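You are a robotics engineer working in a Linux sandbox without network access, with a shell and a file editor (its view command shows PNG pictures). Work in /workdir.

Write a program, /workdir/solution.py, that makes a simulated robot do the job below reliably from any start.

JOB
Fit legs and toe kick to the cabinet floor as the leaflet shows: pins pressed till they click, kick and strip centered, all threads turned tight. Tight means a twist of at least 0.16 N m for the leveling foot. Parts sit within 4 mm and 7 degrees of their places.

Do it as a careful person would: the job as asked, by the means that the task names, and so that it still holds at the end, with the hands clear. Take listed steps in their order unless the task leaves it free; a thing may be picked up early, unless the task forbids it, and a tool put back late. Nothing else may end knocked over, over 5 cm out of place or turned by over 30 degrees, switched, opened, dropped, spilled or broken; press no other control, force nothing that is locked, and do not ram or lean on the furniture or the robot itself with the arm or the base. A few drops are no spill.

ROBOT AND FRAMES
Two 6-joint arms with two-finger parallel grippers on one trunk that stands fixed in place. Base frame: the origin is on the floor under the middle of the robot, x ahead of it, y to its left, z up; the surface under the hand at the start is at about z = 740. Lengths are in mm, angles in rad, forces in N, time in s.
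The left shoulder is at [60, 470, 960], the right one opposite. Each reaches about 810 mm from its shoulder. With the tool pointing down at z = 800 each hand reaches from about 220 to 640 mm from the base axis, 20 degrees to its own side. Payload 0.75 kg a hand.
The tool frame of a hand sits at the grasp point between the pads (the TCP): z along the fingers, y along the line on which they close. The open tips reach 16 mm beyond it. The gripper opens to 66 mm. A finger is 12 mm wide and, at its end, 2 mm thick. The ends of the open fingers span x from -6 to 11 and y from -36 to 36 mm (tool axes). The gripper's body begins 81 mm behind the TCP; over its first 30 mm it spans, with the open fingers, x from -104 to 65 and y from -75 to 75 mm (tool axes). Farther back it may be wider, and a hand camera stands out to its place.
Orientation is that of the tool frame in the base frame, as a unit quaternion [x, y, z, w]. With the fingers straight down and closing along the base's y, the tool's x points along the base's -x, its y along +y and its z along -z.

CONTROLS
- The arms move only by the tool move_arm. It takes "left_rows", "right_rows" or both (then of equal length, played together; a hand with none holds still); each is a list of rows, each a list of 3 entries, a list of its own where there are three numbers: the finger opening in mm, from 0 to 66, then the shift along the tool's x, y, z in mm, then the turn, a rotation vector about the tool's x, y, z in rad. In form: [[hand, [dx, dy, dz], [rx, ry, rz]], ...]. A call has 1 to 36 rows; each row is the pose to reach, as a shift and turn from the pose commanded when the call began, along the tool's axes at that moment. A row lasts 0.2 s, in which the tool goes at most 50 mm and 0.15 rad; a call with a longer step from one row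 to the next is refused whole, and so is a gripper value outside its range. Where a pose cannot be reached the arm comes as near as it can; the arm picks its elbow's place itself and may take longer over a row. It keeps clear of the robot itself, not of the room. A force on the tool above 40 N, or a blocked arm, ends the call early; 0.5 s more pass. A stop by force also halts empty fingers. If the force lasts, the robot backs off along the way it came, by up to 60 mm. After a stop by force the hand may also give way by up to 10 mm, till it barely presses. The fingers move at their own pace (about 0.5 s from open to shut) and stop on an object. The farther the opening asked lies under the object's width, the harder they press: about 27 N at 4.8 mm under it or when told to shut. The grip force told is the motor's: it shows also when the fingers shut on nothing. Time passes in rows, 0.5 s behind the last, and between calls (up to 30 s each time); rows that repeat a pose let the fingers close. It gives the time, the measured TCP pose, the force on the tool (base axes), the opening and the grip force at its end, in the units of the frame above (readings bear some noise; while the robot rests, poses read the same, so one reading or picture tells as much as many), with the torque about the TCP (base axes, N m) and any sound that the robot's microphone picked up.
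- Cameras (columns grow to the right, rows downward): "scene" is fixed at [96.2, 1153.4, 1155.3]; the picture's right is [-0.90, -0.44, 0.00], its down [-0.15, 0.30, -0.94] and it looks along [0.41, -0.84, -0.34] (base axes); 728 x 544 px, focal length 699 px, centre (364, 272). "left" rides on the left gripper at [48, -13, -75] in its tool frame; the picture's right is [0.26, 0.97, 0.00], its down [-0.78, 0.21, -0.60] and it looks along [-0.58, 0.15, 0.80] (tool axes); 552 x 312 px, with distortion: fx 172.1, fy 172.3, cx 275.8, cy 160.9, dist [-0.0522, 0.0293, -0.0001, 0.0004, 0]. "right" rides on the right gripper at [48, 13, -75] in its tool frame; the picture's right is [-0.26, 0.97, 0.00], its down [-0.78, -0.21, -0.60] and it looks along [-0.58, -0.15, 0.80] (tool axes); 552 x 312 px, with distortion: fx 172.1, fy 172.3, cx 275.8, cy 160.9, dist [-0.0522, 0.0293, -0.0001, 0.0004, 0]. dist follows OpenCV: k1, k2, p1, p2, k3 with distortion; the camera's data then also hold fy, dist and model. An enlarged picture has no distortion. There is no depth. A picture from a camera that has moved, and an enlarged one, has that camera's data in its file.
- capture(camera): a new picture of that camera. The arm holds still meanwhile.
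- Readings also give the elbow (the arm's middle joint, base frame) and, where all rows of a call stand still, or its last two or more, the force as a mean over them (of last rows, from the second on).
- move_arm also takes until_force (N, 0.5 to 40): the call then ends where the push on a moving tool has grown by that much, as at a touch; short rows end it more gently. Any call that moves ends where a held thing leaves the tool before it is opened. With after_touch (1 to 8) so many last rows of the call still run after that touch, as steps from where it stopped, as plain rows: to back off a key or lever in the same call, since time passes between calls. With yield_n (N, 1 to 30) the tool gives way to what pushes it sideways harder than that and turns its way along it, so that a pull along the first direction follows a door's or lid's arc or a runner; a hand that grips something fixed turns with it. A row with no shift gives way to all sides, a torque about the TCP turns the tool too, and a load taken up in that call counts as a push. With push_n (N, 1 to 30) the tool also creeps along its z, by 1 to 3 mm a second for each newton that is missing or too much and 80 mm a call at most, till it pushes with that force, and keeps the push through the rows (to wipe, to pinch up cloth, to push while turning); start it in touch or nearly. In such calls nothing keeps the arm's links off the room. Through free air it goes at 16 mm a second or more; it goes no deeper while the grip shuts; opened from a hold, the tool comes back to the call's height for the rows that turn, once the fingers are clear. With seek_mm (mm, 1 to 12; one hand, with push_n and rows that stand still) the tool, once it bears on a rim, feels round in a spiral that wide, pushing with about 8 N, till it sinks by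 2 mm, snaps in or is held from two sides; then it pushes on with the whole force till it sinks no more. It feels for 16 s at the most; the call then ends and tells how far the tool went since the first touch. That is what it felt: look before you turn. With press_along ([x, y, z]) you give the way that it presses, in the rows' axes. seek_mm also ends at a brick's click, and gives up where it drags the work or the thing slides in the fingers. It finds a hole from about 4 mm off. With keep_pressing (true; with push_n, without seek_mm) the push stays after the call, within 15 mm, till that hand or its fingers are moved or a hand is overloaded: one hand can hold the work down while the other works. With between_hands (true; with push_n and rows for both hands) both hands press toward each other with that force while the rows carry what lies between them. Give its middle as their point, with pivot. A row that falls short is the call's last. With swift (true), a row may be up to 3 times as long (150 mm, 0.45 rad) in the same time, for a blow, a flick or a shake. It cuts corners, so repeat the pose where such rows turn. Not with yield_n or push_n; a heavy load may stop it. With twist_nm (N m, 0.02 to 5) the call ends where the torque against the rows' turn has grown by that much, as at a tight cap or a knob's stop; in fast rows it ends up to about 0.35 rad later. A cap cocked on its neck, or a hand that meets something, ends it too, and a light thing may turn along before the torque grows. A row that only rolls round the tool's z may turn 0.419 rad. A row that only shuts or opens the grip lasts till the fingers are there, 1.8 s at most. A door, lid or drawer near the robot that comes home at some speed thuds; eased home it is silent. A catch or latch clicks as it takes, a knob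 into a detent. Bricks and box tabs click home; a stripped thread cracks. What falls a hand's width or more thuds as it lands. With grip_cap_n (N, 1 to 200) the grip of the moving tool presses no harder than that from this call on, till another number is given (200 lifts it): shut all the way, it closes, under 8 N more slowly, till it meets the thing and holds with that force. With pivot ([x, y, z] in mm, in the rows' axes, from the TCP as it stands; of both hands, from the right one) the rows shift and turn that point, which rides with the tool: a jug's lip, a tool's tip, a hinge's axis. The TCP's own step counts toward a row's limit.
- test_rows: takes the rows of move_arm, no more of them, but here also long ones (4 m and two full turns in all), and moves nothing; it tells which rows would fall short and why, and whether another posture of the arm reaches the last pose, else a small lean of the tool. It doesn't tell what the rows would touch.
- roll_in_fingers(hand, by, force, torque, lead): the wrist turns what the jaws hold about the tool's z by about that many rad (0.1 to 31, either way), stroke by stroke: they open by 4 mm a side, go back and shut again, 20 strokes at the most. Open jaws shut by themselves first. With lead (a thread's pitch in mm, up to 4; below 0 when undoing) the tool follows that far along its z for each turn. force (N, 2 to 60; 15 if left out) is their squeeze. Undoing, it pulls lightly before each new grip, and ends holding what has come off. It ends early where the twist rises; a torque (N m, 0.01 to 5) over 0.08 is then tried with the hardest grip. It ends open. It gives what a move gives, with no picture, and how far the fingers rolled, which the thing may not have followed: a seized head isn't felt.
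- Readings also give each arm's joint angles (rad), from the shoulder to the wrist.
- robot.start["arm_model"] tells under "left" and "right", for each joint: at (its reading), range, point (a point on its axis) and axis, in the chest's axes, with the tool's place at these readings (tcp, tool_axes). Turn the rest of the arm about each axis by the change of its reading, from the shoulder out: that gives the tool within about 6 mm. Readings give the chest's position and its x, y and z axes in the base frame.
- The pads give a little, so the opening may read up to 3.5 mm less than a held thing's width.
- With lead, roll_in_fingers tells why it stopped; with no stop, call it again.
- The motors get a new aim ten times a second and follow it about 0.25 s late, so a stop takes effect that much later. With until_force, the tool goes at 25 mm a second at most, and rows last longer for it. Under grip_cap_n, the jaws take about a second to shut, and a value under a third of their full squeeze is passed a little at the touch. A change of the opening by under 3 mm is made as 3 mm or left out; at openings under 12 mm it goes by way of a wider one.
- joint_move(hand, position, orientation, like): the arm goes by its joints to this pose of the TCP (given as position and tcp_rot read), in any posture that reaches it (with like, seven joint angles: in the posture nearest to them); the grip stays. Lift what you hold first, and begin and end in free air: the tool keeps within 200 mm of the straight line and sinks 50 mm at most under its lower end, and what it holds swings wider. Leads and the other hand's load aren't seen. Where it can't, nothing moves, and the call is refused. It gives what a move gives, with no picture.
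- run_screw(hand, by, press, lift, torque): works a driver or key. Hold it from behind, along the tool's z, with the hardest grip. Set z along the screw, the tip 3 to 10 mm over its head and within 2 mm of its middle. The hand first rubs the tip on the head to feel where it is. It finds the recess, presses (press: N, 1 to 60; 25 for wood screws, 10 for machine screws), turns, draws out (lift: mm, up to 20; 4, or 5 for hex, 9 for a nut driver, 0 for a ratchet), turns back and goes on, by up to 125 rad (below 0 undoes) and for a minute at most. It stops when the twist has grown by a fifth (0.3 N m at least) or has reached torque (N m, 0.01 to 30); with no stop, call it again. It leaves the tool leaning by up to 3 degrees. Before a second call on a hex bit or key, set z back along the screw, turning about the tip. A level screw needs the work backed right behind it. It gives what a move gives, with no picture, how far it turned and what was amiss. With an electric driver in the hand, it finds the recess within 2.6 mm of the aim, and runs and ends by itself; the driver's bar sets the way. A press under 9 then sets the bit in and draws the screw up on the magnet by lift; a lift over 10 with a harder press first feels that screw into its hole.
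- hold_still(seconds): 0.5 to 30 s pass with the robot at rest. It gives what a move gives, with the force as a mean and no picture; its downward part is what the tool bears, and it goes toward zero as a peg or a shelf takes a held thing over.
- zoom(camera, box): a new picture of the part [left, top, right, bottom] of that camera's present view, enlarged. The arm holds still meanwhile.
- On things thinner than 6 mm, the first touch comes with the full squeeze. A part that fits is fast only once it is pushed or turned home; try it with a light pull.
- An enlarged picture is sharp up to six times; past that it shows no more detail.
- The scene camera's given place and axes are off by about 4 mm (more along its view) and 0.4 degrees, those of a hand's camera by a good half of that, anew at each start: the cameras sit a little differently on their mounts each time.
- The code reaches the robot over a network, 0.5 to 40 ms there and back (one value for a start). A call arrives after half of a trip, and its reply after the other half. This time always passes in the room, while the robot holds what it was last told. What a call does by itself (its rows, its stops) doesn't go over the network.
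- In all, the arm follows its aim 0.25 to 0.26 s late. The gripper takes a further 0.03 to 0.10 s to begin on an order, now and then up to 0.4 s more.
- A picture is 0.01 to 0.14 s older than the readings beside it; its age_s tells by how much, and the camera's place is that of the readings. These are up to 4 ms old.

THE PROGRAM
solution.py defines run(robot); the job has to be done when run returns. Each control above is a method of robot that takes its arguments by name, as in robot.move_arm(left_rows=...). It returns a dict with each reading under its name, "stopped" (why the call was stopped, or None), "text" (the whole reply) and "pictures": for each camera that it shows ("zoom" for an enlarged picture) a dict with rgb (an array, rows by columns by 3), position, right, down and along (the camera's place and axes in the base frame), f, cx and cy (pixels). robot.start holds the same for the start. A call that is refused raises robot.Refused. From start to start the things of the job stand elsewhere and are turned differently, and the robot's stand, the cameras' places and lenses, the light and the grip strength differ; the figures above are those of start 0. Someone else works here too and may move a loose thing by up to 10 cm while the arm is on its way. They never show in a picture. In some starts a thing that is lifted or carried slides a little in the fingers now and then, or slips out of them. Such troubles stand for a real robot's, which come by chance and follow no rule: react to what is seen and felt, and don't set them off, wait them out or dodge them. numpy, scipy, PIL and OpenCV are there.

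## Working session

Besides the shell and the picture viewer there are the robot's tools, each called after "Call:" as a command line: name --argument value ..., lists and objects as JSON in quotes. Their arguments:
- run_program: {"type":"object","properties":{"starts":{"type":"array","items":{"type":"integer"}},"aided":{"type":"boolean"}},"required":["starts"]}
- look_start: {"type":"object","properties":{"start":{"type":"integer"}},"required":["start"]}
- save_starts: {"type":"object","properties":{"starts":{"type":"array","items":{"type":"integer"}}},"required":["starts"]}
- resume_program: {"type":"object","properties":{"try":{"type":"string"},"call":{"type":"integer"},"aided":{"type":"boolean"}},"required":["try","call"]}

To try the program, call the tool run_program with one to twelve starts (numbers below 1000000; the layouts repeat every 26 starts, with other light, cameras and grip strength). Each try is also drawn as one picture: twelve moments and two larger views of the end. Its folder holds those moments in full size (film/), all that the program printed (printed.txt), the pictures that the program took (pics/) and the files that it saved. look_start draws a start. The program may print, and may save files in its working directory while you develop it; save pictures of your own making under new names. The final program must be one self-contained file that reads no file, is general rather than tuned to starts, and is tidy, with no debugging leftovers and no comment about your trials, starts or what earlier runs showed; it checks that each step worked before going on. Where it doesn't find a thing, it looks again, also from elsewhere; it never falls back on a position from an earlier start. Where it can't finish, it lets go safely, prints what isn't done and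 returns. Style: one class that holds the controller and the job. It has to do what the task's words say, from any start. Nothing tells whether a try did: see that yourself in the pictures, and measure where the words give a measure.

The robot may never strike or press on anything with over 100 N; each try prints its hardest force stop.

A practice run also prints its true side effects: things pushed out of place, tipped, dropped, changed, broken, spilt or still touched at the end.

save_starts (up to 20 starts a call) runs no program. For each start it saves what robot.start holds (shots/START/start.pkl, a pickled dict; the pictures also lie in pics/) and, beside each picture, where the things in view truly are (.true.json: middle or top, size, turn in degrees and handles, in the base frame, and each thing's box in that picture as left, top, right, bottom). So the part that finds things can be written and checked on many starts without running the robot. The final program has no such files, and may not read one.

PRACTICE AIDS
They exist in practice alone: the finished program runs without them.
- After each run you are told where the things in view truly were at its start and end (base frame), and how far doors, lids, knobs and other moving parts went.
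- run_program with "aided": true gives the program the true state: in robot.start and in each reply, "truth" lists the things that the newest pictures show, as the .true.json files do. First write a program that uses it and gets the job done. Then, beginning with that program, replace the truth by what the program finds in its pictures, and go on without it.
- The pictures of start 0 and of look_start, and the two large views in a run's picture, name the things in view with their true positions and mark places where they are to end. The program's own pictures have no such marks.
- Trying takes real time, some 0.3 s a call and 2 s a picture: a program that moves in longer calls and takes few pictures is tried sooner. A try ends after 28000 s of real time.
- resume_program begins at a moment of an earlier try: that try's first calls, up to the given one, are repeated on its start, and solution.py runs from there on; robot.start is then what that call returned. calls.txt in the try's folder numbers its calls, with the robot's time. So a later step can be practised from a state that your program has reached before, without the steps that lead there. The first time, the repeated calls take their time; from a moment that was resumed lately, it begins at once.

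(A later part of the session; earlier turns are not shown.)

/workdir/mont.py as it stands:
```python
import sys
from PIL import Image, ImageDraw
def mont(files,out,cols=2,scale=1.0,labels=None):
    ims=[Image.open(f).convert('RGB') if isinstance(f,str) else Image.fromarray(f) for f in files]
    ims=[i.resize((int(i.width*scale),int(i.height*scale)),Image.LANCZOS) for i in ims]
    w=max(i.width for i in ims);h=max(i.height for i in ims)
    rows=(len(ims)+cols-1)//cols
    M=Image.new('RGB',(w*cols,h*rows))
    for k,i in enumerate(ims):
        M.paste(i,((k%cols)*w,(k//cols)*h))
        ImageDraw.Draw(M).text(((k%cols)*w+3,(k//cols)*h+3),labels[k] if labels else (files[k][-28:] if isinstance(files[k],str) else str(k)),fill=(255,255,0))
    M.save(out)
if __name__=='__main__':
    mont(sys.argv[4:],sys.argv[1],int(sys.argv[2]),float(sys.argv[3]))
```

View /workdir/tmp/a.png

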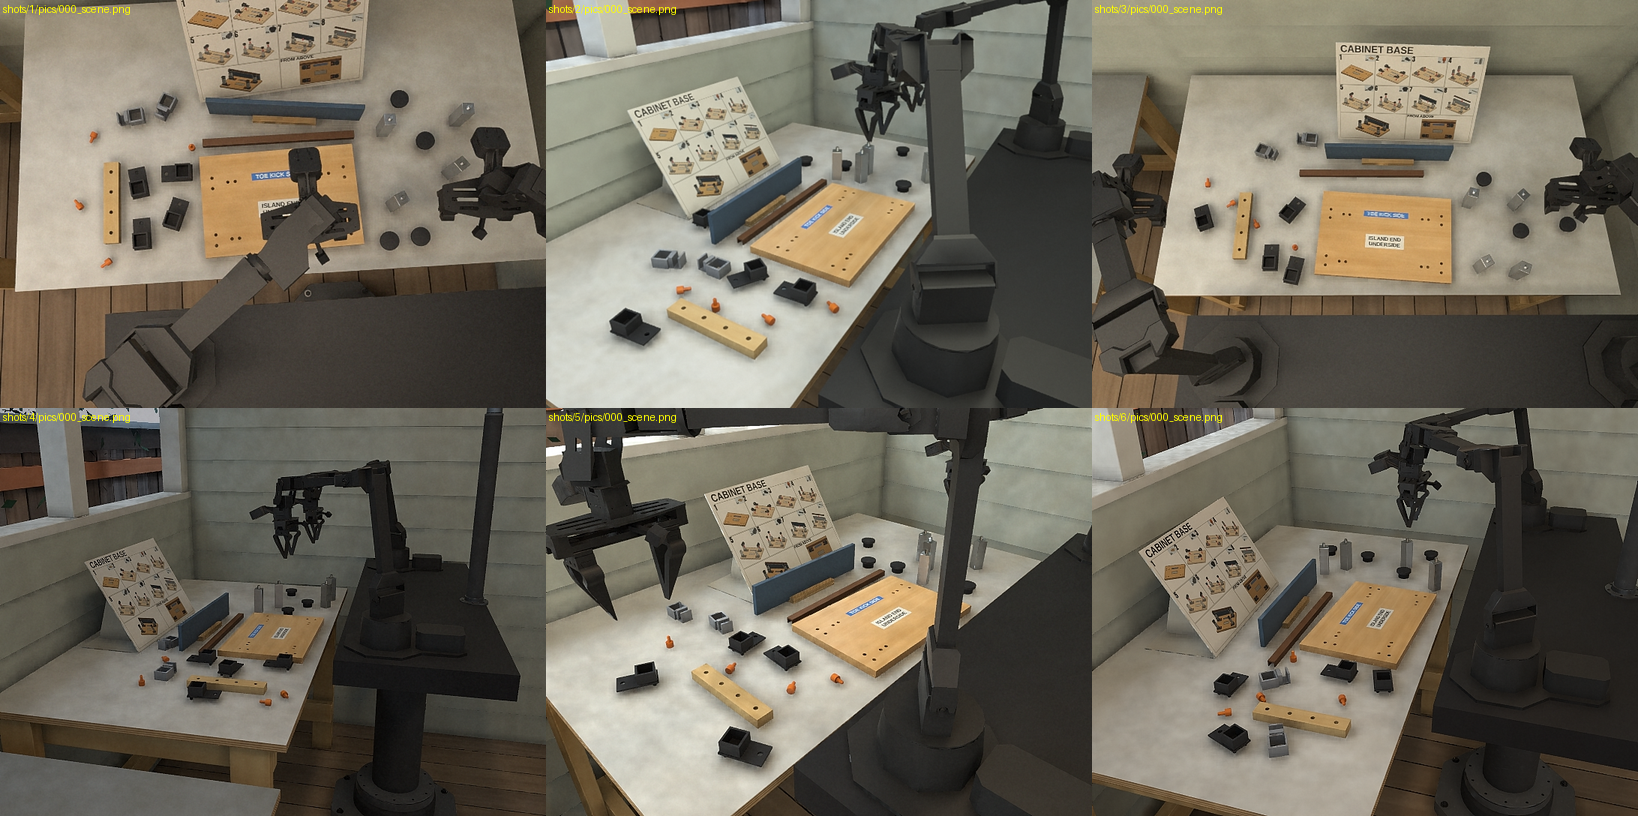

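View /workdir/tmp/b.png

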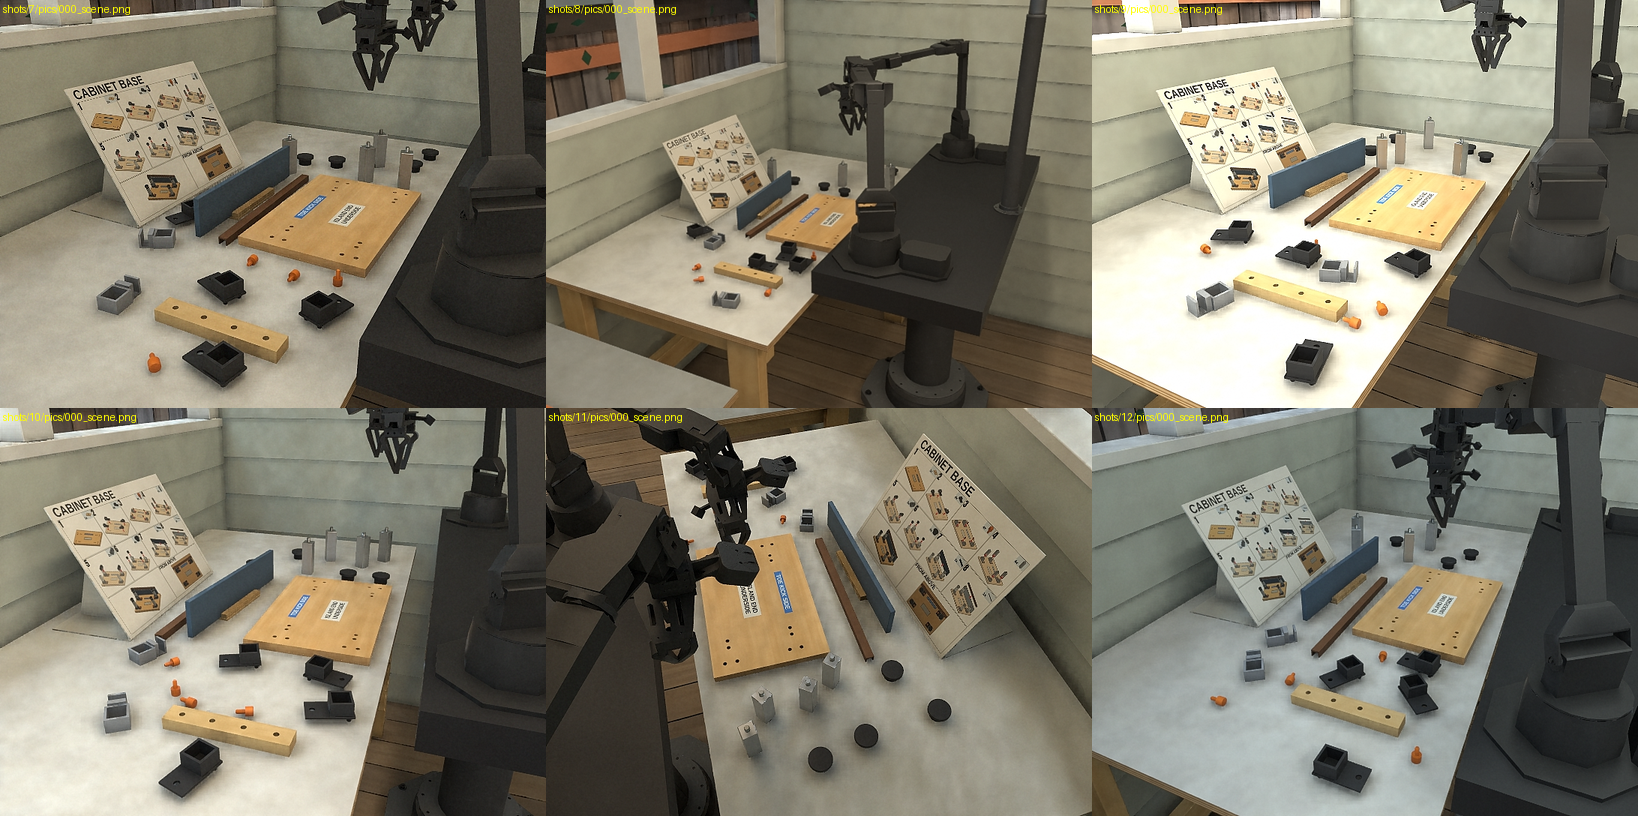

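```bash
cd /workdir; cat > solution.py <<'E'
import numpy as np, pickle
from PIL import Image
def run(robot):
    s=robot.start
    for i,b in enumerate([[320,55,440,145],[420,55,540,145],[320,110,440,200],[420,110,540,200],[290,245,490,390]]):
        r=robot.zoom(camera='scene',box=b)
        print(r['text'])
E
```

```text
(no output)
```

Call:
run_program --starts '[3]'

```text
start 3: the program ran to its end; ended at 0 s after 5 calls; force stops 0; side effects: none; picture: runs/003_start3/film.png
truly, at the start (base frame, mm): cabinet floor panel middle [408.0, 102.0, 749.0], turned -94.0 degrees; leg socket middle [307.0, 358.0, 757.0], turned -12.0 degrees; square leg middle [315.0, -163.0, 791.0], turned -155.0 degrees; leg socket middle [344.0, 426.0, 757.0], turned 1.0 degrees; square leg middle [510.0, -146.0, 791.0], turned 163.0 degrees; leg socket middle [487.0, 373.0, 757.0], turned -37.0 degrees; square leg middle [504.0, -284.0, 791.0], turned -51.0 degrees; leg socket middle [463.0, 632.0, 757.0], turned 22.0 degrees; square leg middle [298.0, -260.0, 791.0], turned -24.0 degrees; toe kick clip middle [679.0, 465.0, 754.0], turned 158.0 degrees; toe kick clip middle [724.0, 341.0, 754.0], turned -5.0 degrees; toe kick middle [660.0, 89.0, 786.0], turned -91.0 degrees; sealing strip middle [607.0, 170.0, 748.0], turned -90.0 degrees; locking pin middle [578.0, 636.0, 748.0], turned -171.0 degrees; leveling foot middle [439.0, -429.0, 752.0], turned -22.0 degrees; locking pin middle [447.0, 478.0, 748.0], turned -154.0 degrees
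truly, at the end (base frame, mm): cabinet floor panel middle [408.0, 102.0, 749.0], turned -94.0 degrees; leg socket middle [307.0, 358.0, 757.0], turned -12.0 degrees; square leg middle [315.0, -163.0, 791.0], turned -155.0 degrees; leg socket middle [344.0, 426.0, 757.0], turned 1.0 degrees; square leg middle [510.0, -146.0, 791.0], turned 163.0 degrees; leg socket middle [487.0, 373.0, 757.0], turned -37.0 degrees; square leg middle [504.0, -284.0, 791.0], turned -51.0 degrees; leg socket middle [463.0, 632.0, 757.0], turned 22.0 degrees; square leg middle [298.0, -260.0, 791.0], turned -24.0 degrees; toe kick clip middle [679.0, 465.0, 754.0], turned 158.0 degrees; toe kick clip middle [724.0, 341.0, 754.0], turned -5.0 degrees; toe kick middle [660.0, 89.0, 786.0], turned -91.0 degrees; sealing strip middle [607.0, 170.0, 748.0], turned -90.0 degrees; locking pin middle [578.0, 636.0, 748.0], turned -171.0 degrees; leveling foot middle [439.0, -429.0, 752.0], turned -22.0 degrees; locking pin middle [447.0, 478.0, 748.0], turned -154.0 degrees
6.04 times; it has an f, cx and cy of its own
6.04 times; it has an f, cx and cy of its own
6.04 times; it has an f, cx and cy of its own
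6.04 times; it has an f, cx and cy of its own
3.64 times; it has an f, cx and cy of its own
```

```bash
cd /workdir; python3 mont.py tmp/a.png 2 1.0 runs/003_start3/pics/00{2,4}_zoom.png runs/003_start3/pics/00{1,5}_zoom.png
```

```text
(no output)
```

View /workdir/tmp/a.png

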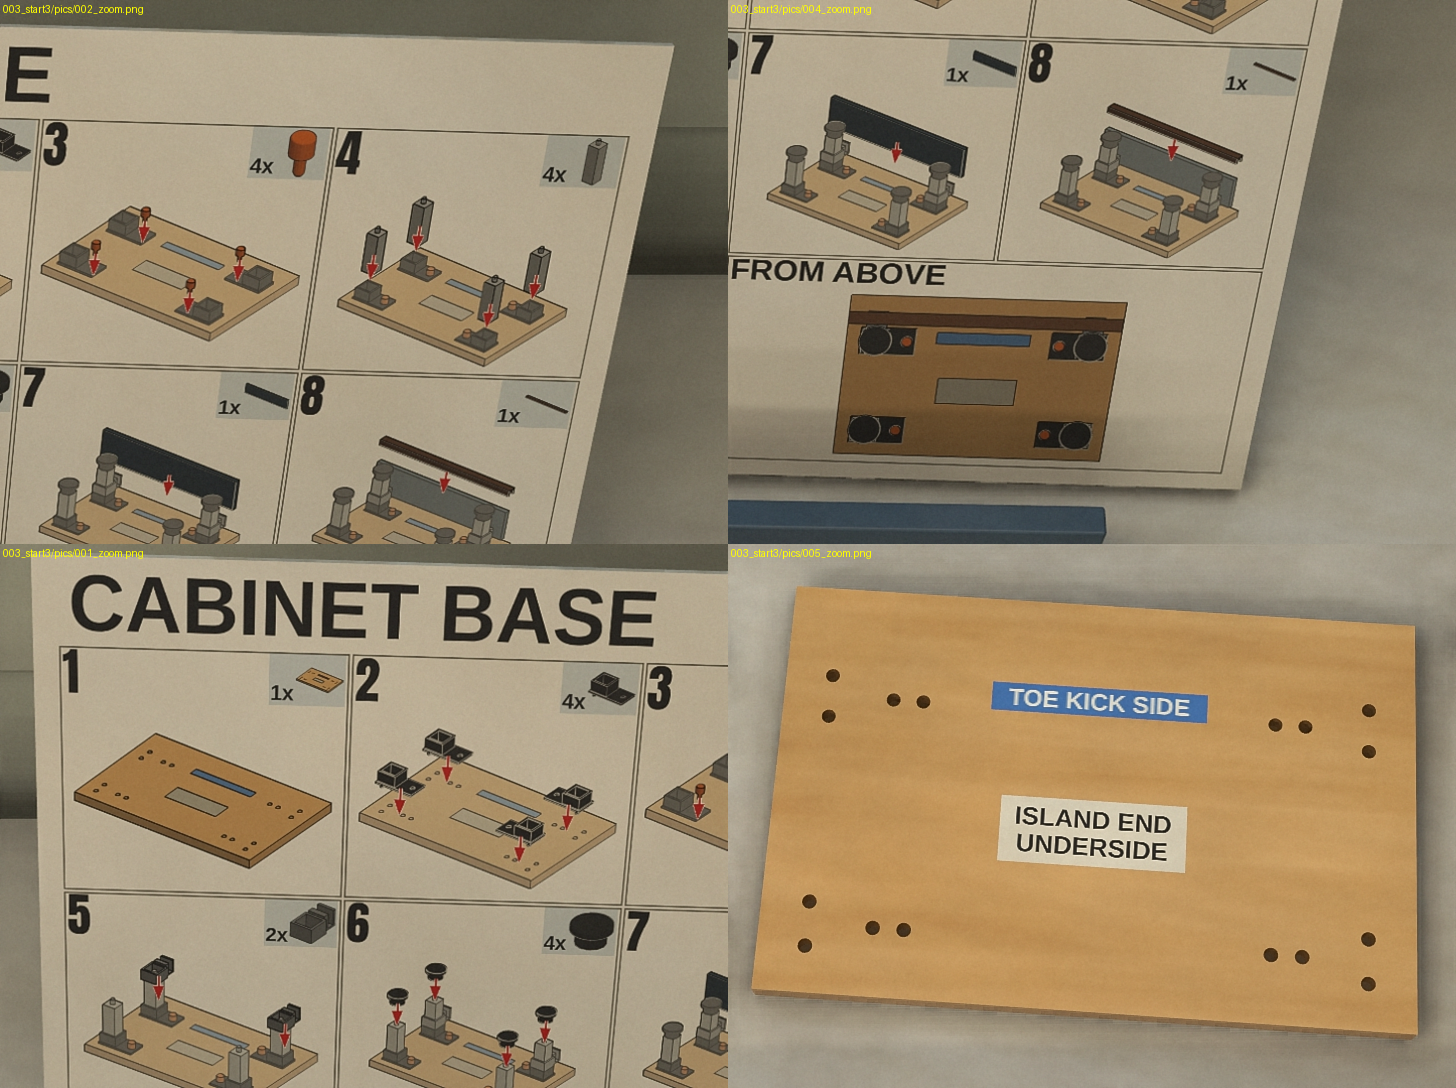

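```bash
cd /workdir; cat runs/003_start3/pics/005_zoom.json; python3 - <<'E'
import numpy as np, cv2, json
im=cv2.imread('runs/003_start3/pics/005_zoom.png').astype(float)
c=json.load(open('runs/003_start3/pics/005_zoom.json'))
print(im.shape)
r=im[...,2]
m=(r<110).astype(np.uint8)
n,l,st,ce=cv2.connectedComponentsWithStats(m)
R=np.array([c['right'],c['down'],c['along']]).T;p=np.array(c['position'])
def bp(u,v,z):
    d=R@np.array([(u-c['cx'])/c['f'],(v-c['cy'])/c['f'],1]);return p+d*(z-p[2])/d[2]
P=[]
for i in range(1,n):
    if 100<st[i,4]<220 and abs(st[i,2]-st[i,3])<3 and st[i,4]>0.7*st[i,2]*st[i,3]:
        P.append(bp(*ce[i],758)); print(ce[i].round(1),st[i,4],P[-1].round(1), 2*np.sqrt(st[i,4]/np.pi)*np.linalg.norm(P[-1]-p)/c['f'])
P=np.array(P)[:,:2]
a=np.radians(-94);Rr=np.array([[np.cos(a),-np.sin(a)],[np.sin(a),np.cos(a)]])
print(((P-[408,102])@Rr).round(1))
for q in [(68.5,43),(687,81.5),(689.5,490),(24,446)]: print(((bp(*q,758)[:2]-[408,102])@Rr).round(1))
E
```

```text
{"position": [74.8, 159.0, 1882.8], "right": [0.006, -1.0, 0.0], "down": [-0.9377, -0.0056, -0.3474], "along": [0.3474, 0.0021, -0.9377], "f": 1998.4, "cx": 269.4, "cy": 106.4, "age_s": 0.069}(544, 728, 3)
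[104.4 131.2] 136 [475.1 260.  758. ] 7.889726684008177
[165.  155.5] 133 [460.  223.4 758. ] 7.753422454323026
[195.  157.5] 132 [458.8 205.6 758. ] 7.716365903978213
[640.5 166.2] 137 [455. -59. 758.] 7.978027659196442
[100.2 171.7] 136 [449.6 261.6 758. ] 7.836111402195479
[546.9 180.6] 133 [445.7  -3.1 758. ] 7.7842121200423975
[577.  182.5] 135 [444.5 -20.8 758. ] 7.856849218425011
[640.4 207.2] 141 [429.5 -57.5 758. ] 8.03961224358796
[ 80.9 357. ] 147 [337.6 268.7 758. ] 7.943219951006541
[144.2 383.5] 156 [322.4 232.  758. ] 8.138681446585688
[175.2 385.5] 156 [321.3 214.3 758. ] 8.130142123427559
[639.8 394.9] 155 [317.5 -50.6 758. ] 8.222078466791256
[ 76.5 401.1] 156 [312.  270.3 758. ] 8.14487216642198
[542.5 410.5] 157 [308.2   5.3 758. ] 8.199823884731954
[573.7 412.6] 156 [307.1 -12.4 758. ] 8.18959971948519
[639.7 439.6] 157 [291.9 -49.  758. ] 8.237271304932065
[[-162.3   55.9]
 [-124.7   43.4]
 [-106.9   43.5]
 [ 157.3   58.1]
 [-162.1   30.4]
 [ 102.2   44.9]
 [ 120.    45. ]
 [ 157.6   32.5]
 [-161.4  -81.9]
 [-123.7  -94.5]
 [-106.   -94.3]
 [ 158.5  -79.6]
 [-161.2 -107.5]
 [ 103.5  -92.8]
 [ 121.2  -92.7]
 [ 158.7 -105.3]]
[-190.   110.9]
[184.7 114.2]
[ 186.9 -131.6]
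[-187.9 -135.3]
```

```bash
cd /workdir; cat > devlib.py <<'E'
import numpy as np, pickle, time, os
from scipy.spatial.transform import Rotation as Rot
def pose(r,h):
    T=np.eye(4);T[:3,:3]=Rot.from_quat(r[h+'_tcp_rot']).as_matrix();T[:3,3]=r[h+'_position'];return T
DOWN=np.diag([-1.,1,-1])
def mk(p,yaw=0,tilt=0,roll=0):
    T=np.eye(4);T[:3,:3]=Rot.from_euler('z',yaw,degrees=True).as_matrix()@DOWN@Rot.from_euler('yx',[tilt,roll],degrees=True).as_matrix();T[:3,3]=p;return T
class D:
    def __init__(s,robot):
        s.robot=robot;s.r=robot.start;s.op={h:s.r[h+'_opening'] for h in('left','right')};s.op={h:min(66,v) for h,v in s.op.items()};s.log=[]
    def note(s,r,tag=''):
        s.r=dict(s.r);s.r.update(r)
        s.log.append((tag,{k:v for k,v in r.items() if k!='pictures'},{k:{a:b for a,b in p.items() if a!='rgb'} for k,p in r.get('pictures',{}).items()}))
        return r
    def rel(s,h,dT,step=30,rstep=.1,hold=1,**kw):
        d=dT[:3,3];w=Rot.from_matrix(dT[:3,:3]).as_rotvec()
        n=int(max(1,np.ceil(np.linalg.norm(d)/step),np.ceil(np.linalg.norm(w)/rstep)));n=min(n,36-hold)
        rows=[[s.op[h],list(d*k/n),list(w*k/n)] for k in list(range(1,n+1))+[n]*hold]
        return s.note(s.robot.move_arm(**{h+'_rows':rows},**kw),'move')
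    def go(s,h,T,**kw):
        return s.rel(h,np.linalg.inv(pose(s.r,h))@T,**kw)
    def shift(s,h,d,**kw):
        T=pose(s.r,h);T[:3,3]+=d;return s.go(h,T,**kw)
    def grip(s,h,w,n=4,**kw):
        s.op[h]=w;return s.note(s.robot.move_arm(**{h+'_rows':[[w,[0,0,0],[0,0,0]]]*n},**kw),'grip')
    def cap(s,c): return s.note(s.robot.capture(camera=c),'cap')
    def zoom(s,c,b): return s.note(s.robot.zoom(camera=c,box=[float(x) for x in b]),'zoom')
    def save(s): pickle.dump(s.log,open('log.pkl','wb'))
    def show(s,h):
        r=s.r;print(r['clock'],r[h+'_position'],Rot.from_matrix(pose(r,h)[:3,:3]@DOWN.T).as_rotvec(degrees=True).round(1),'F',r[h+'_force'],'T',r[h+'_wrist_torque'],'op',r[h+'_opening'],r[h+'_grasp_force'],r['stopped'])
E
cat > exp.py <<'E'
def run(robot):
    d=D(robot);print(os.getcwd())
    t=time.time()
    r=d.go('left',mk([380,300,900]));print(r['text']);print(r.keys(),list(r['pictures']),time.time()-t)
    t=time.time()
    r=d.cap('left');print(r['text']);print(r.keys(),time.time()-t)
    t=time.time()
    r=d.zoom('left',[138,78,414,234]);print(r['text']);print(r.keys(),time.time()-t,{k:v for k,v in r['pictures']['zoom'].items() if k!='rgb'},r['pictures']['zoom']['rgb'].shape)
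    r=d.zoom('left',[176,60,376,260]);print(r['text']);print({k:v for k,v in r['pictures']['zoom'].items() if k!='rgb'},r['pictures']['zoom']['rgb'].shape)
    r=d.zoom('left',[0,0,552,312]);print(r['text']);print({k:v for k,v in r['pictures']['zoom'].items() if k!='rgb'},r['pictures']['zoom']['rgb'].shape)
    r=d.zoom('left',[0,0,184,104]);print(r['text']);print({k:v for k,v in r['pictures']['zoom'].items() if k!='rgb'},r['pictures']['zoom']['rgb'].shape)
    r=d.grip('left',0);print(r['text'])
    r=d.cap('left')
    r=robot.test_rows(left_rows=[[0,[-100,-400,0],[0,0,0]]]);print(r)
    r=robot.hold_still(seconds=1);print(r['text'])
    d.save()
E
cat devlib.py exp.py > solution.py
```

```text
(no output)
```

Call:
run_program --starts '[3]'

```text
start 3: the program ran to its end; ended at 7 s after 10 calls; force stops 0; side effects: none; picture: runs/004_start3/film.png
truly, at the start (base frame, mm): cabinet floor panel middle [408.0, 102.0, 749.0], turned -94.0 degrees; leg socket middle [307.0, 358.0, 757.0], turned -12.0 degrees; square leg middle [315.0, -163.0, 791.0], turned -155.0 degrees; leg socket middle [344.0, 426.0, 757.0], turned 1.0 degrees; square leg middle [510.0, -146.0, 791.0], turned 163.0 degrees; leg socket middle [487.0, 373.0, 757.0], turned -37.0 degrees; square leg middle [504.0, -284.0, 791.0], turned -51.0 degrees; leg socket middle [463.0, 632.0, 757.0], turned 22.0 degrees; square leg middle [298.0, -260.0, 791.0], turned -24.0 degrees; toe kick clip middle [679.0, 465.0, 754.0], turned 158.0 degrees; toe kick clip middle [724.0, 341.0, 754.0], turned -5.0 degrees; toe kick middle [660.0, 89.0, 786.0], turned -91.0 degrees; sealing strip middle [607.0, 170.0, 748.0], turned -90.0 degrees; locking pin middle [578.0, 636.0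, 748.0], turned -171.0 degrees; leveling foot middle [439.0, -429.0, 752.0], turned -22.0 degrees; locking pin middle [447.0, 478.0, 748.0], turned -154.0 degrees
truly, at the end (base frame, mm): cabinet floor panel middle [408.0, 102.0, 749.0], turned -94.0 degrees; leg socket middle [307.0, 358.0, 757.0], turned -12.0 degrees; square leg middle [315.0, -163.0, 791.0], turned -155.0 degrees; leg socket middle [344.0, 426.0, 757.0], turned 1.0 degrees; square leg middle [510.0, -146.0, 791.0], turned 163.0 degrees; leg socket middle [487.0, 373.0, 757.0], turned -37.0 degrees; square leg middle [504.0, -284.0, 791.0], turned -51.0 degrees; leg socket middle [463.0, 632.0, 757.0], turned 22.0 degrees; square leg middle [298.0, -260.0, 791.0], turned -24.0 degrees; toe kick clip middle [679.0, 465.0, 754.0], turned 158.0 degrees; toe kick clip middle [724.0, 341.0, 754.0], turned -5.0 degrees; toe kick middle [660.0, 89.0, 786.0], turned -91.0 degrees; sealing strip middle [607.0, 170.0, 748.0], turned -90.0 degrees; locking pin middle [578.0, 636.0, 748.0], turned -171.0 degrees; leveling foot middle [439.0, -429.0, 752.0], turned -22.0 degrees; locking pin middle [447.0, 478.0, 748.0], turned -154.0 degrees
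 f, cx and cy of its own
{'position': array([329. , 291.7, 974.7]), 'right': array([-0.2531,  0.9673,  0.0151]), 'down': array([0.7795, 0.1947, 0.5954]), 'along': array([ 0.573 ,  0.1624, -0.8033]), 'f': 169.7, 'cx': 276.1, 'cy': 162.1, 'age_s': 0.016} (315, 552, 3)
2.86 times; it has an f, cx and cy of its own
{'position': array([329.1, 291.7, 974.7]), 'right': array([-0.2532,  0.9673,  0.0151]), 'down': array([0.7795, 0.1948, 0.5954]), 'along': array([ 0.573 ,  0.1625, -0.8033]), 'f': 493.0, 'cx': 787.4, 'cy': 469.9, 'age_s': 0.046} (315, 552, 3)
clock: 5.2
left_position: [377.4, 304.5, 899.4]
left_tcp_rot: [0.001, 1.0, 0.007, -0.002]
left_force: [-4.6, 1.4, 0.3]
left_mean force: [-4.42, 2.23, 0.4]
left_wrist_torque: [0.05, 0.16, 0.01]
left_opening: 0.0
left_grasp_force: 25.2
left_joint angles: [0.487, 0.14, 0.0, 1.955, -0.01, 1.059, 0.489]
left_elbow: [149.1, 423.2, 1249.0]
right_position: [387.2, -283.2, 1032.5]
right_tcp_rot: [-0.001, 1.0, -0.004, -0.006]
right_force: [2.3, 0.6, 0.2]
right_mean force: [0.97, 0.5, 0.57]
right_wrist_torque: [-0.03, 0.11, 0.02]
right_opening: 66.1
right_grasp_force: 0.1
right_joint angles: [0.52, 0.072, 0.0, 1.574, -0.002, 1.511, 0.517]
right_elbow: [130.0, -430.2, 1254.9]
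left joints allow a turn about the tool's z of: [3.491, -2.443]
chest position: [0.1, 0.0, 960.0]
chest axes: [[1.0, 0.0, 0.0], [0.0, 1.0, 0.0], [0.0, 0.0, 1.0]]
{'stopped': None, 'text': 'left hand would fall short: row 1 (row 1: the arm is stretched; short by 132.0 mm and 0.0 rad; no clear posture reaches the last pose from here)', 'left hand would fall short': 'row 1 (row 1: the arm is stretched; short by 132.0 mm and 0.0 rad; no clear posture reaches the last pose from here)', 'pictures': {}}
clock: 6.8
left_position: [377.7, 304.4, 899.5]
left_tcp_rot: [0.001, 1.0, 0.007, -0.002]
left_force: [-3.4, 2.7, 0.2]
left_mean force: [-3.61, 1.82, 0.29]
left_wrist_torque: [0.04, 0.1, 0.02]
left_opening: 0.0
left_grasp_force: 25.7
left_joint angles: [0.487, 0.14, 0.0, 1.955, -0.01, 1.059, 0.489]
left_elbow: [149.1, 423.2, 1249.0]
right_position: [387.2, -283.2, 1032.5]
right_tcp_rot: [-0.001, 1.0, -0.004, -0.006]
right_force: [1.5, 0.8, 0.7]
right_mean force: [1.09, 0.42, 0.46]
right_wrist_torque: [0.02, 0.1, 0.02]
right_opening: 66.1
right_grasp_force: 0.0
right_joint angles: [0.52, 0.072, 0.0, 1.574, -0.002, 1.511, 0.517]
right_elbow: [130.0, -430.2, 1254.9]
chest position: [0.1, 0.0, 960.0]
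chest axes: [[1.0, 0.0, 0.0], [0.0, 1.0, 0.0], [0.0, 0.0, 1.0]]
```

```bash
cd /workdir; ls runs/004_start3 runs/004_start3/pics; grep -v "^right_\|^left_\|^chest" runs/004_start3/printed.txt | cut -c1-420 | head -20; python3 mont.py tmp/a.png 3 1.0 $(ls runs/004_start3/pics/*.png | tail -n +4)
```

```text
runs/004_start3:
calls.txt
film
film.png
log.pkl
pics
printed.txt
solution.py

runs/004_start3/pics:
000_left.json
000_left.png
000_right.json
000_right.png
000_scene.json
000_scene.png
002_left.json
002_left.png
003_zoom.json
003_zoom.png
004_zoom.json
004_zoom.png
005_zoom.json
005_zoom.png
006_zoom.json
006_zoom.png
009_left.json
009_left.png
/workdir/runs/004_start3
clock: 3.4
left joints allow a turn about the tool's z of: [3.491, -2.443]
dict_keys(['stopped', 'text', 'clock', 'left_position', 'left_tcp_rot', 'left_force', 'left_wrist_torque', 'left_opening', 'left_grasp_force', 'left_joint angles', 'left_elbow', 'right_position', 'right_tcp_rot', 'right_force', 'right_wrist_torque', 'right_opening', 'right_grasp_force', 'right_joint angles', 'right_elbow', "left joints allow a turn about the tool's z of", 'chest position', 'chest axes', 'pictures']) 
taken
dict_keys(['stopped', 'text', 'taken', 'pictures']) 0.9561483860015869
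1.95 times; it has an f, cx and cy of its own
dict_keys(['stopped', 'text', '1.95 times; it has an f, cx and cy of its own', 'pictures']) 0.654651403427124 {'position': array([328.9, 291.8, 974.7]), 'right': array([-0.2528,  0.9674,  0.0151]), 'down': array([0.7796, 0.1944, 0.5953]), 'along': array([ 0.573 ,  0.1623, -0.8034]), 'f': 336.3, 'cx': 275.8, 'cy': 166.9, 'age_s': 0.033} (315, 552, 3)
1.54 times; it has an f, cx and cy of its own
{'position': array([328.9, 291.8, 974.7]), 'right': array([-0.253 ,  0.9674,  0.0151]), 'down': array([0.7795, 0.1946, 0.5953]), 'along': array([ 0.573 ,  0.1624, -0.8034]), 'f': 264.8, 'cx': 275.7, 'cy': 158.5, 'age_s': 0.029} (315, 552, 3)
0.99 times; it has an f, cx and cy of its own
{'position': array([329. , 291.7, 974.7]), 'right': array([-0.2531,  0.9673,  0.0151]), 'down': array([0.7795, 0.1947, 0.5954]), 'along': array([ 0.573 ,  0.1624, -0.8033]), 'f': 169.7, 'cx': 276.1, 'cy': 162.1, 'age_s': 0.016} (315, 552, 3)
2.86 times; it has an f, cx and cy of its own
{'position': array([329.1, 291.7, 974.7]), 'right': array([-0.2532,  0.9673,  0.0151]), 'down': array([0.7795, 0.1948, 0.5954]), 'along': array([ 0.573 ,  0.1625, -0.8033]), 'f': 493.0, 'cx': 787.4, 'cy': 469.9, 'age_s': 0.046} (315, 552, 3)
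clock: 5.2
left joints allow a turn about the tool's z of: [3.491, -2.443]
{'stopped': None, 'text': 'left hand would fall short: row 1 (row 1: the arm is stretched; short by 132.0 mm and 0.0 rad; no clear posture reaches the last pose from here)', 'left hand would fall short': 'row 1 (row 1: the arm is stretched; short by 132.0 mm and 0.0 rad; no clear posture reaches the last pose from here)', 'pictures': {}}
clock: 6.8
```

View /workdir/tmp/a.png

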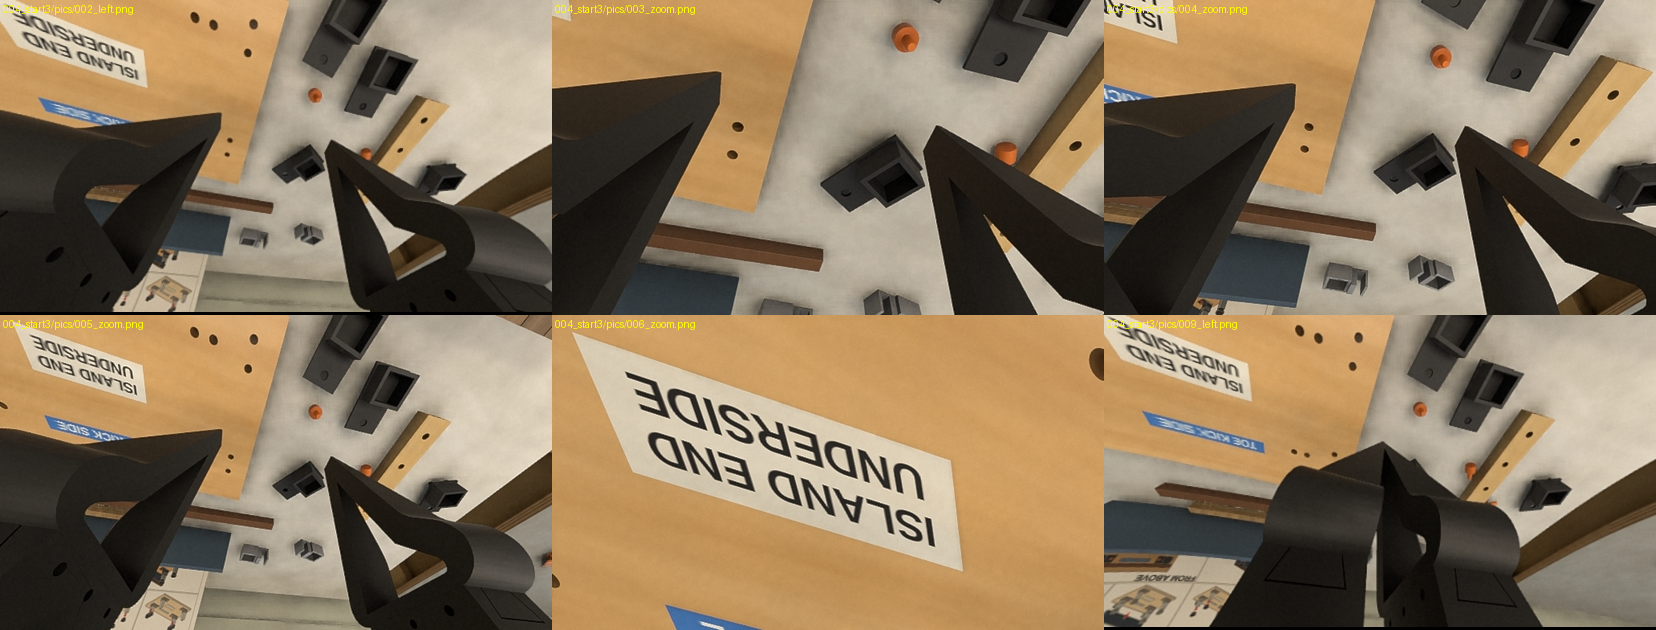

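```bash
cd /workdir; cat > exp.py <<'E'
def run(robot):
    d=D(robot)
    rng=np.random.default_rng(1)
    P=[t for t in robot.start['truth'] if 'panel' in t['name']][0]['centre']
    d.grip('left',0);d.grip('right',0)
    d.go('right',mk([300,-400,1000]));d.go('left',mk([330,500,1000]))
    for h,sg in(('left',1),('right',-1)):
        sh=np.array([60,470*sg])
        n=0
        while n<(45 if h=='left' else 25):
            aim=np.array([P[0]+rng.uniform(-70,60),P[1]+rng.uniform(-130,130),758])
            yaw=rng.uniform(-130,130)-sg*40;tilt=rng.uniform(-30,30);roll=rng.uniform(-20,20)
            T=mk([0,0,0],yaw,tilt,roll)
            v=T[:3,:3]@np.array([-.3,0,.95]);dist=rng.uniform(170,290)
            cam=aim-v*dist;T[:3,3]=cam-T[:3,:3]@[48,0,-75]
            w=T[:3,3]-T[:3,2]*200
            rr=np.linalg.norm(w-[60,470*sg,960])
            if rr>598 or rr<250 or T[2,3]<870 or T[0,3]>520:continue
            n+=1
            d.go(h,T,step=45,rstep=.14,hold=2)
            if n%3==0: d.go(h,T,hold=2)
            d.log.append(('target',T,h))
            d.zoom(h,[0,0,552,312]);d.zoom(h,[20,0,296,156]);d.zoom(h,[256,0,532,156])
        d.go(h,mk([300,450*sg,1000]),step=45,rstep=.14)
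    d.save()
E
cat devlib.py exp.py > solution.py
```

```text
(no output)
```

Call:
run_program --starts '[3]' --aided true

```text
start 3: the program ran to its end; ended at 242 s after 309 calls; force stops 0; side effects: none; picture: runs/005_start3/film.png
truly, at the start (base frame, mm): cabinet floor panel middle [408.0, 102.0, 749.0], turned -94.0 degrees; leg socket middle [307.0, 358.0, 757.0], turned -12.0 degrees; square leg middle [315.0, -163.0, 791.0], turned -155.0 degrees; leg socket middle [344.0, 426.0, 757.0], turned 1.0 degrees; square leg middle [510.0, -146.0, 791.0], turned 163.0 degrees; leg socket middle [487.0, 373.0, 757.0], turned -37.0 degrees; square leg middle [504.0, -284.0, 791.0], turned -51.0 degrees; leg socket middle [463.0, 632.0, 757.0], turned 22.0 degrees; square leg middle [298.0, -260.0, 791.0], turned -24.0 degrees; toe kick clip middle [679.0, 465.0, 754.0], turned 158.0 degrees; toe kick clip middle [724.0, 341.0, 754.0], turned -5.0 degrees; toe kick middle [660.0, 89.0, 786.0], turned -91.0 degrees; sealing strip middle [607.0, 170.0, 748.0], turned -90.0 degrees; locking pin middle [578.0, 636.0, 748.0], turned -171.0 degrees; leveling foot middle [439.0, -429.0, 752.0], turned -22.0 degrees; locking pin middle [447.0, 478.0, 748.0], turned -154.0 degrees
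truly, at the end (base frame, mm): cabinet floor panel middle [408.0, 102.0, 749.0], turned -94.0 degrees; leg socket middle [307.0, 358.0, 757.0], turned -12.0 degrees; square leg middle [315.0, -163.0, 791.0], turned -155.0 degrees; leg socket middle [344.0, 426.0, 757.0], turned 1.0 degrees; square leg middle [510.0, -146.0, 791.0], turned 163.0 degrees; leg socket middle [487.0, 373.0, 757.0], turned -37.0 degrees; square leg middle [504.0, -284.0, 791.0], turned -51.0 degrees; leg socket middle [463.0, 632.0, 757.0], turned 22.0 degrees; square leg middle [298.0, -260.0, 791.0], turned -24.0 degrees; toe kick clip middle [679.0, 465.0, 754.0], turned 158.0 degrees; toe kick clip middle [724.0, 341.0, 754.0], turned -5.0 degrees; toe kick middle [660.0, 89.0, 786.0], turned -91.0 degrees; sealing strip middle [607.0, 170.0, 748.0], turned -90.0 degrees; locking pin middle [578.0, 636.0, 748.0], turned -171.0 degrees; leveling foot middle [439.0, -429.0, 752.0], turned -22.0 degrees; locking pin middle [447.0, 478.0, 748.0], turned -154.0 degrees
```

```bash
cd /workdir; ls -l --time-style=full-iso runs/005_start3 | cut -c30-; ls -l --time-style=full-iso runs/005_start3/pics | grep png | awk 'NR%40==4{print $7,$9}'; df -h . | tail -1; du -sh runs/005_start3; python3 mont.py tmp/a.png 3 0.7 $(ls runs/005_start3/pics/*.png | tail -n +4 | awk 'NR%18==1')
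```

```text
416 1970-01-01 00:00:00.000000000 +0000 calls.txt
096 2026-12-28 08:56:00.860350964 +0000 film
131 1970-01-01 00:00:00.000000000 +0000 film.png
622 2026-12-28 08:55:46.052350256 +0000 log.pkl
480 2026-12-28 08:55:41.919433300 +0000 pics
  0 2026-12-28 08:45:47.312834258 +0000 printed.txt
131 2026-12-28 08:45:46.784061250 +0000 solution.py
00:00:00.000000000 008_zoom.png
00:00:00.000000000 072_zoom.png
00:00:00.000000000 137_zoom.png
00:00:00.000000000 200_zoom.png
00:00:00.000000000 264_zoom.png
00:00:00.000000000 325_zoom.png
/dev/vda        252G  1.5G   80G   2% /
57M	runs/005_start3
```

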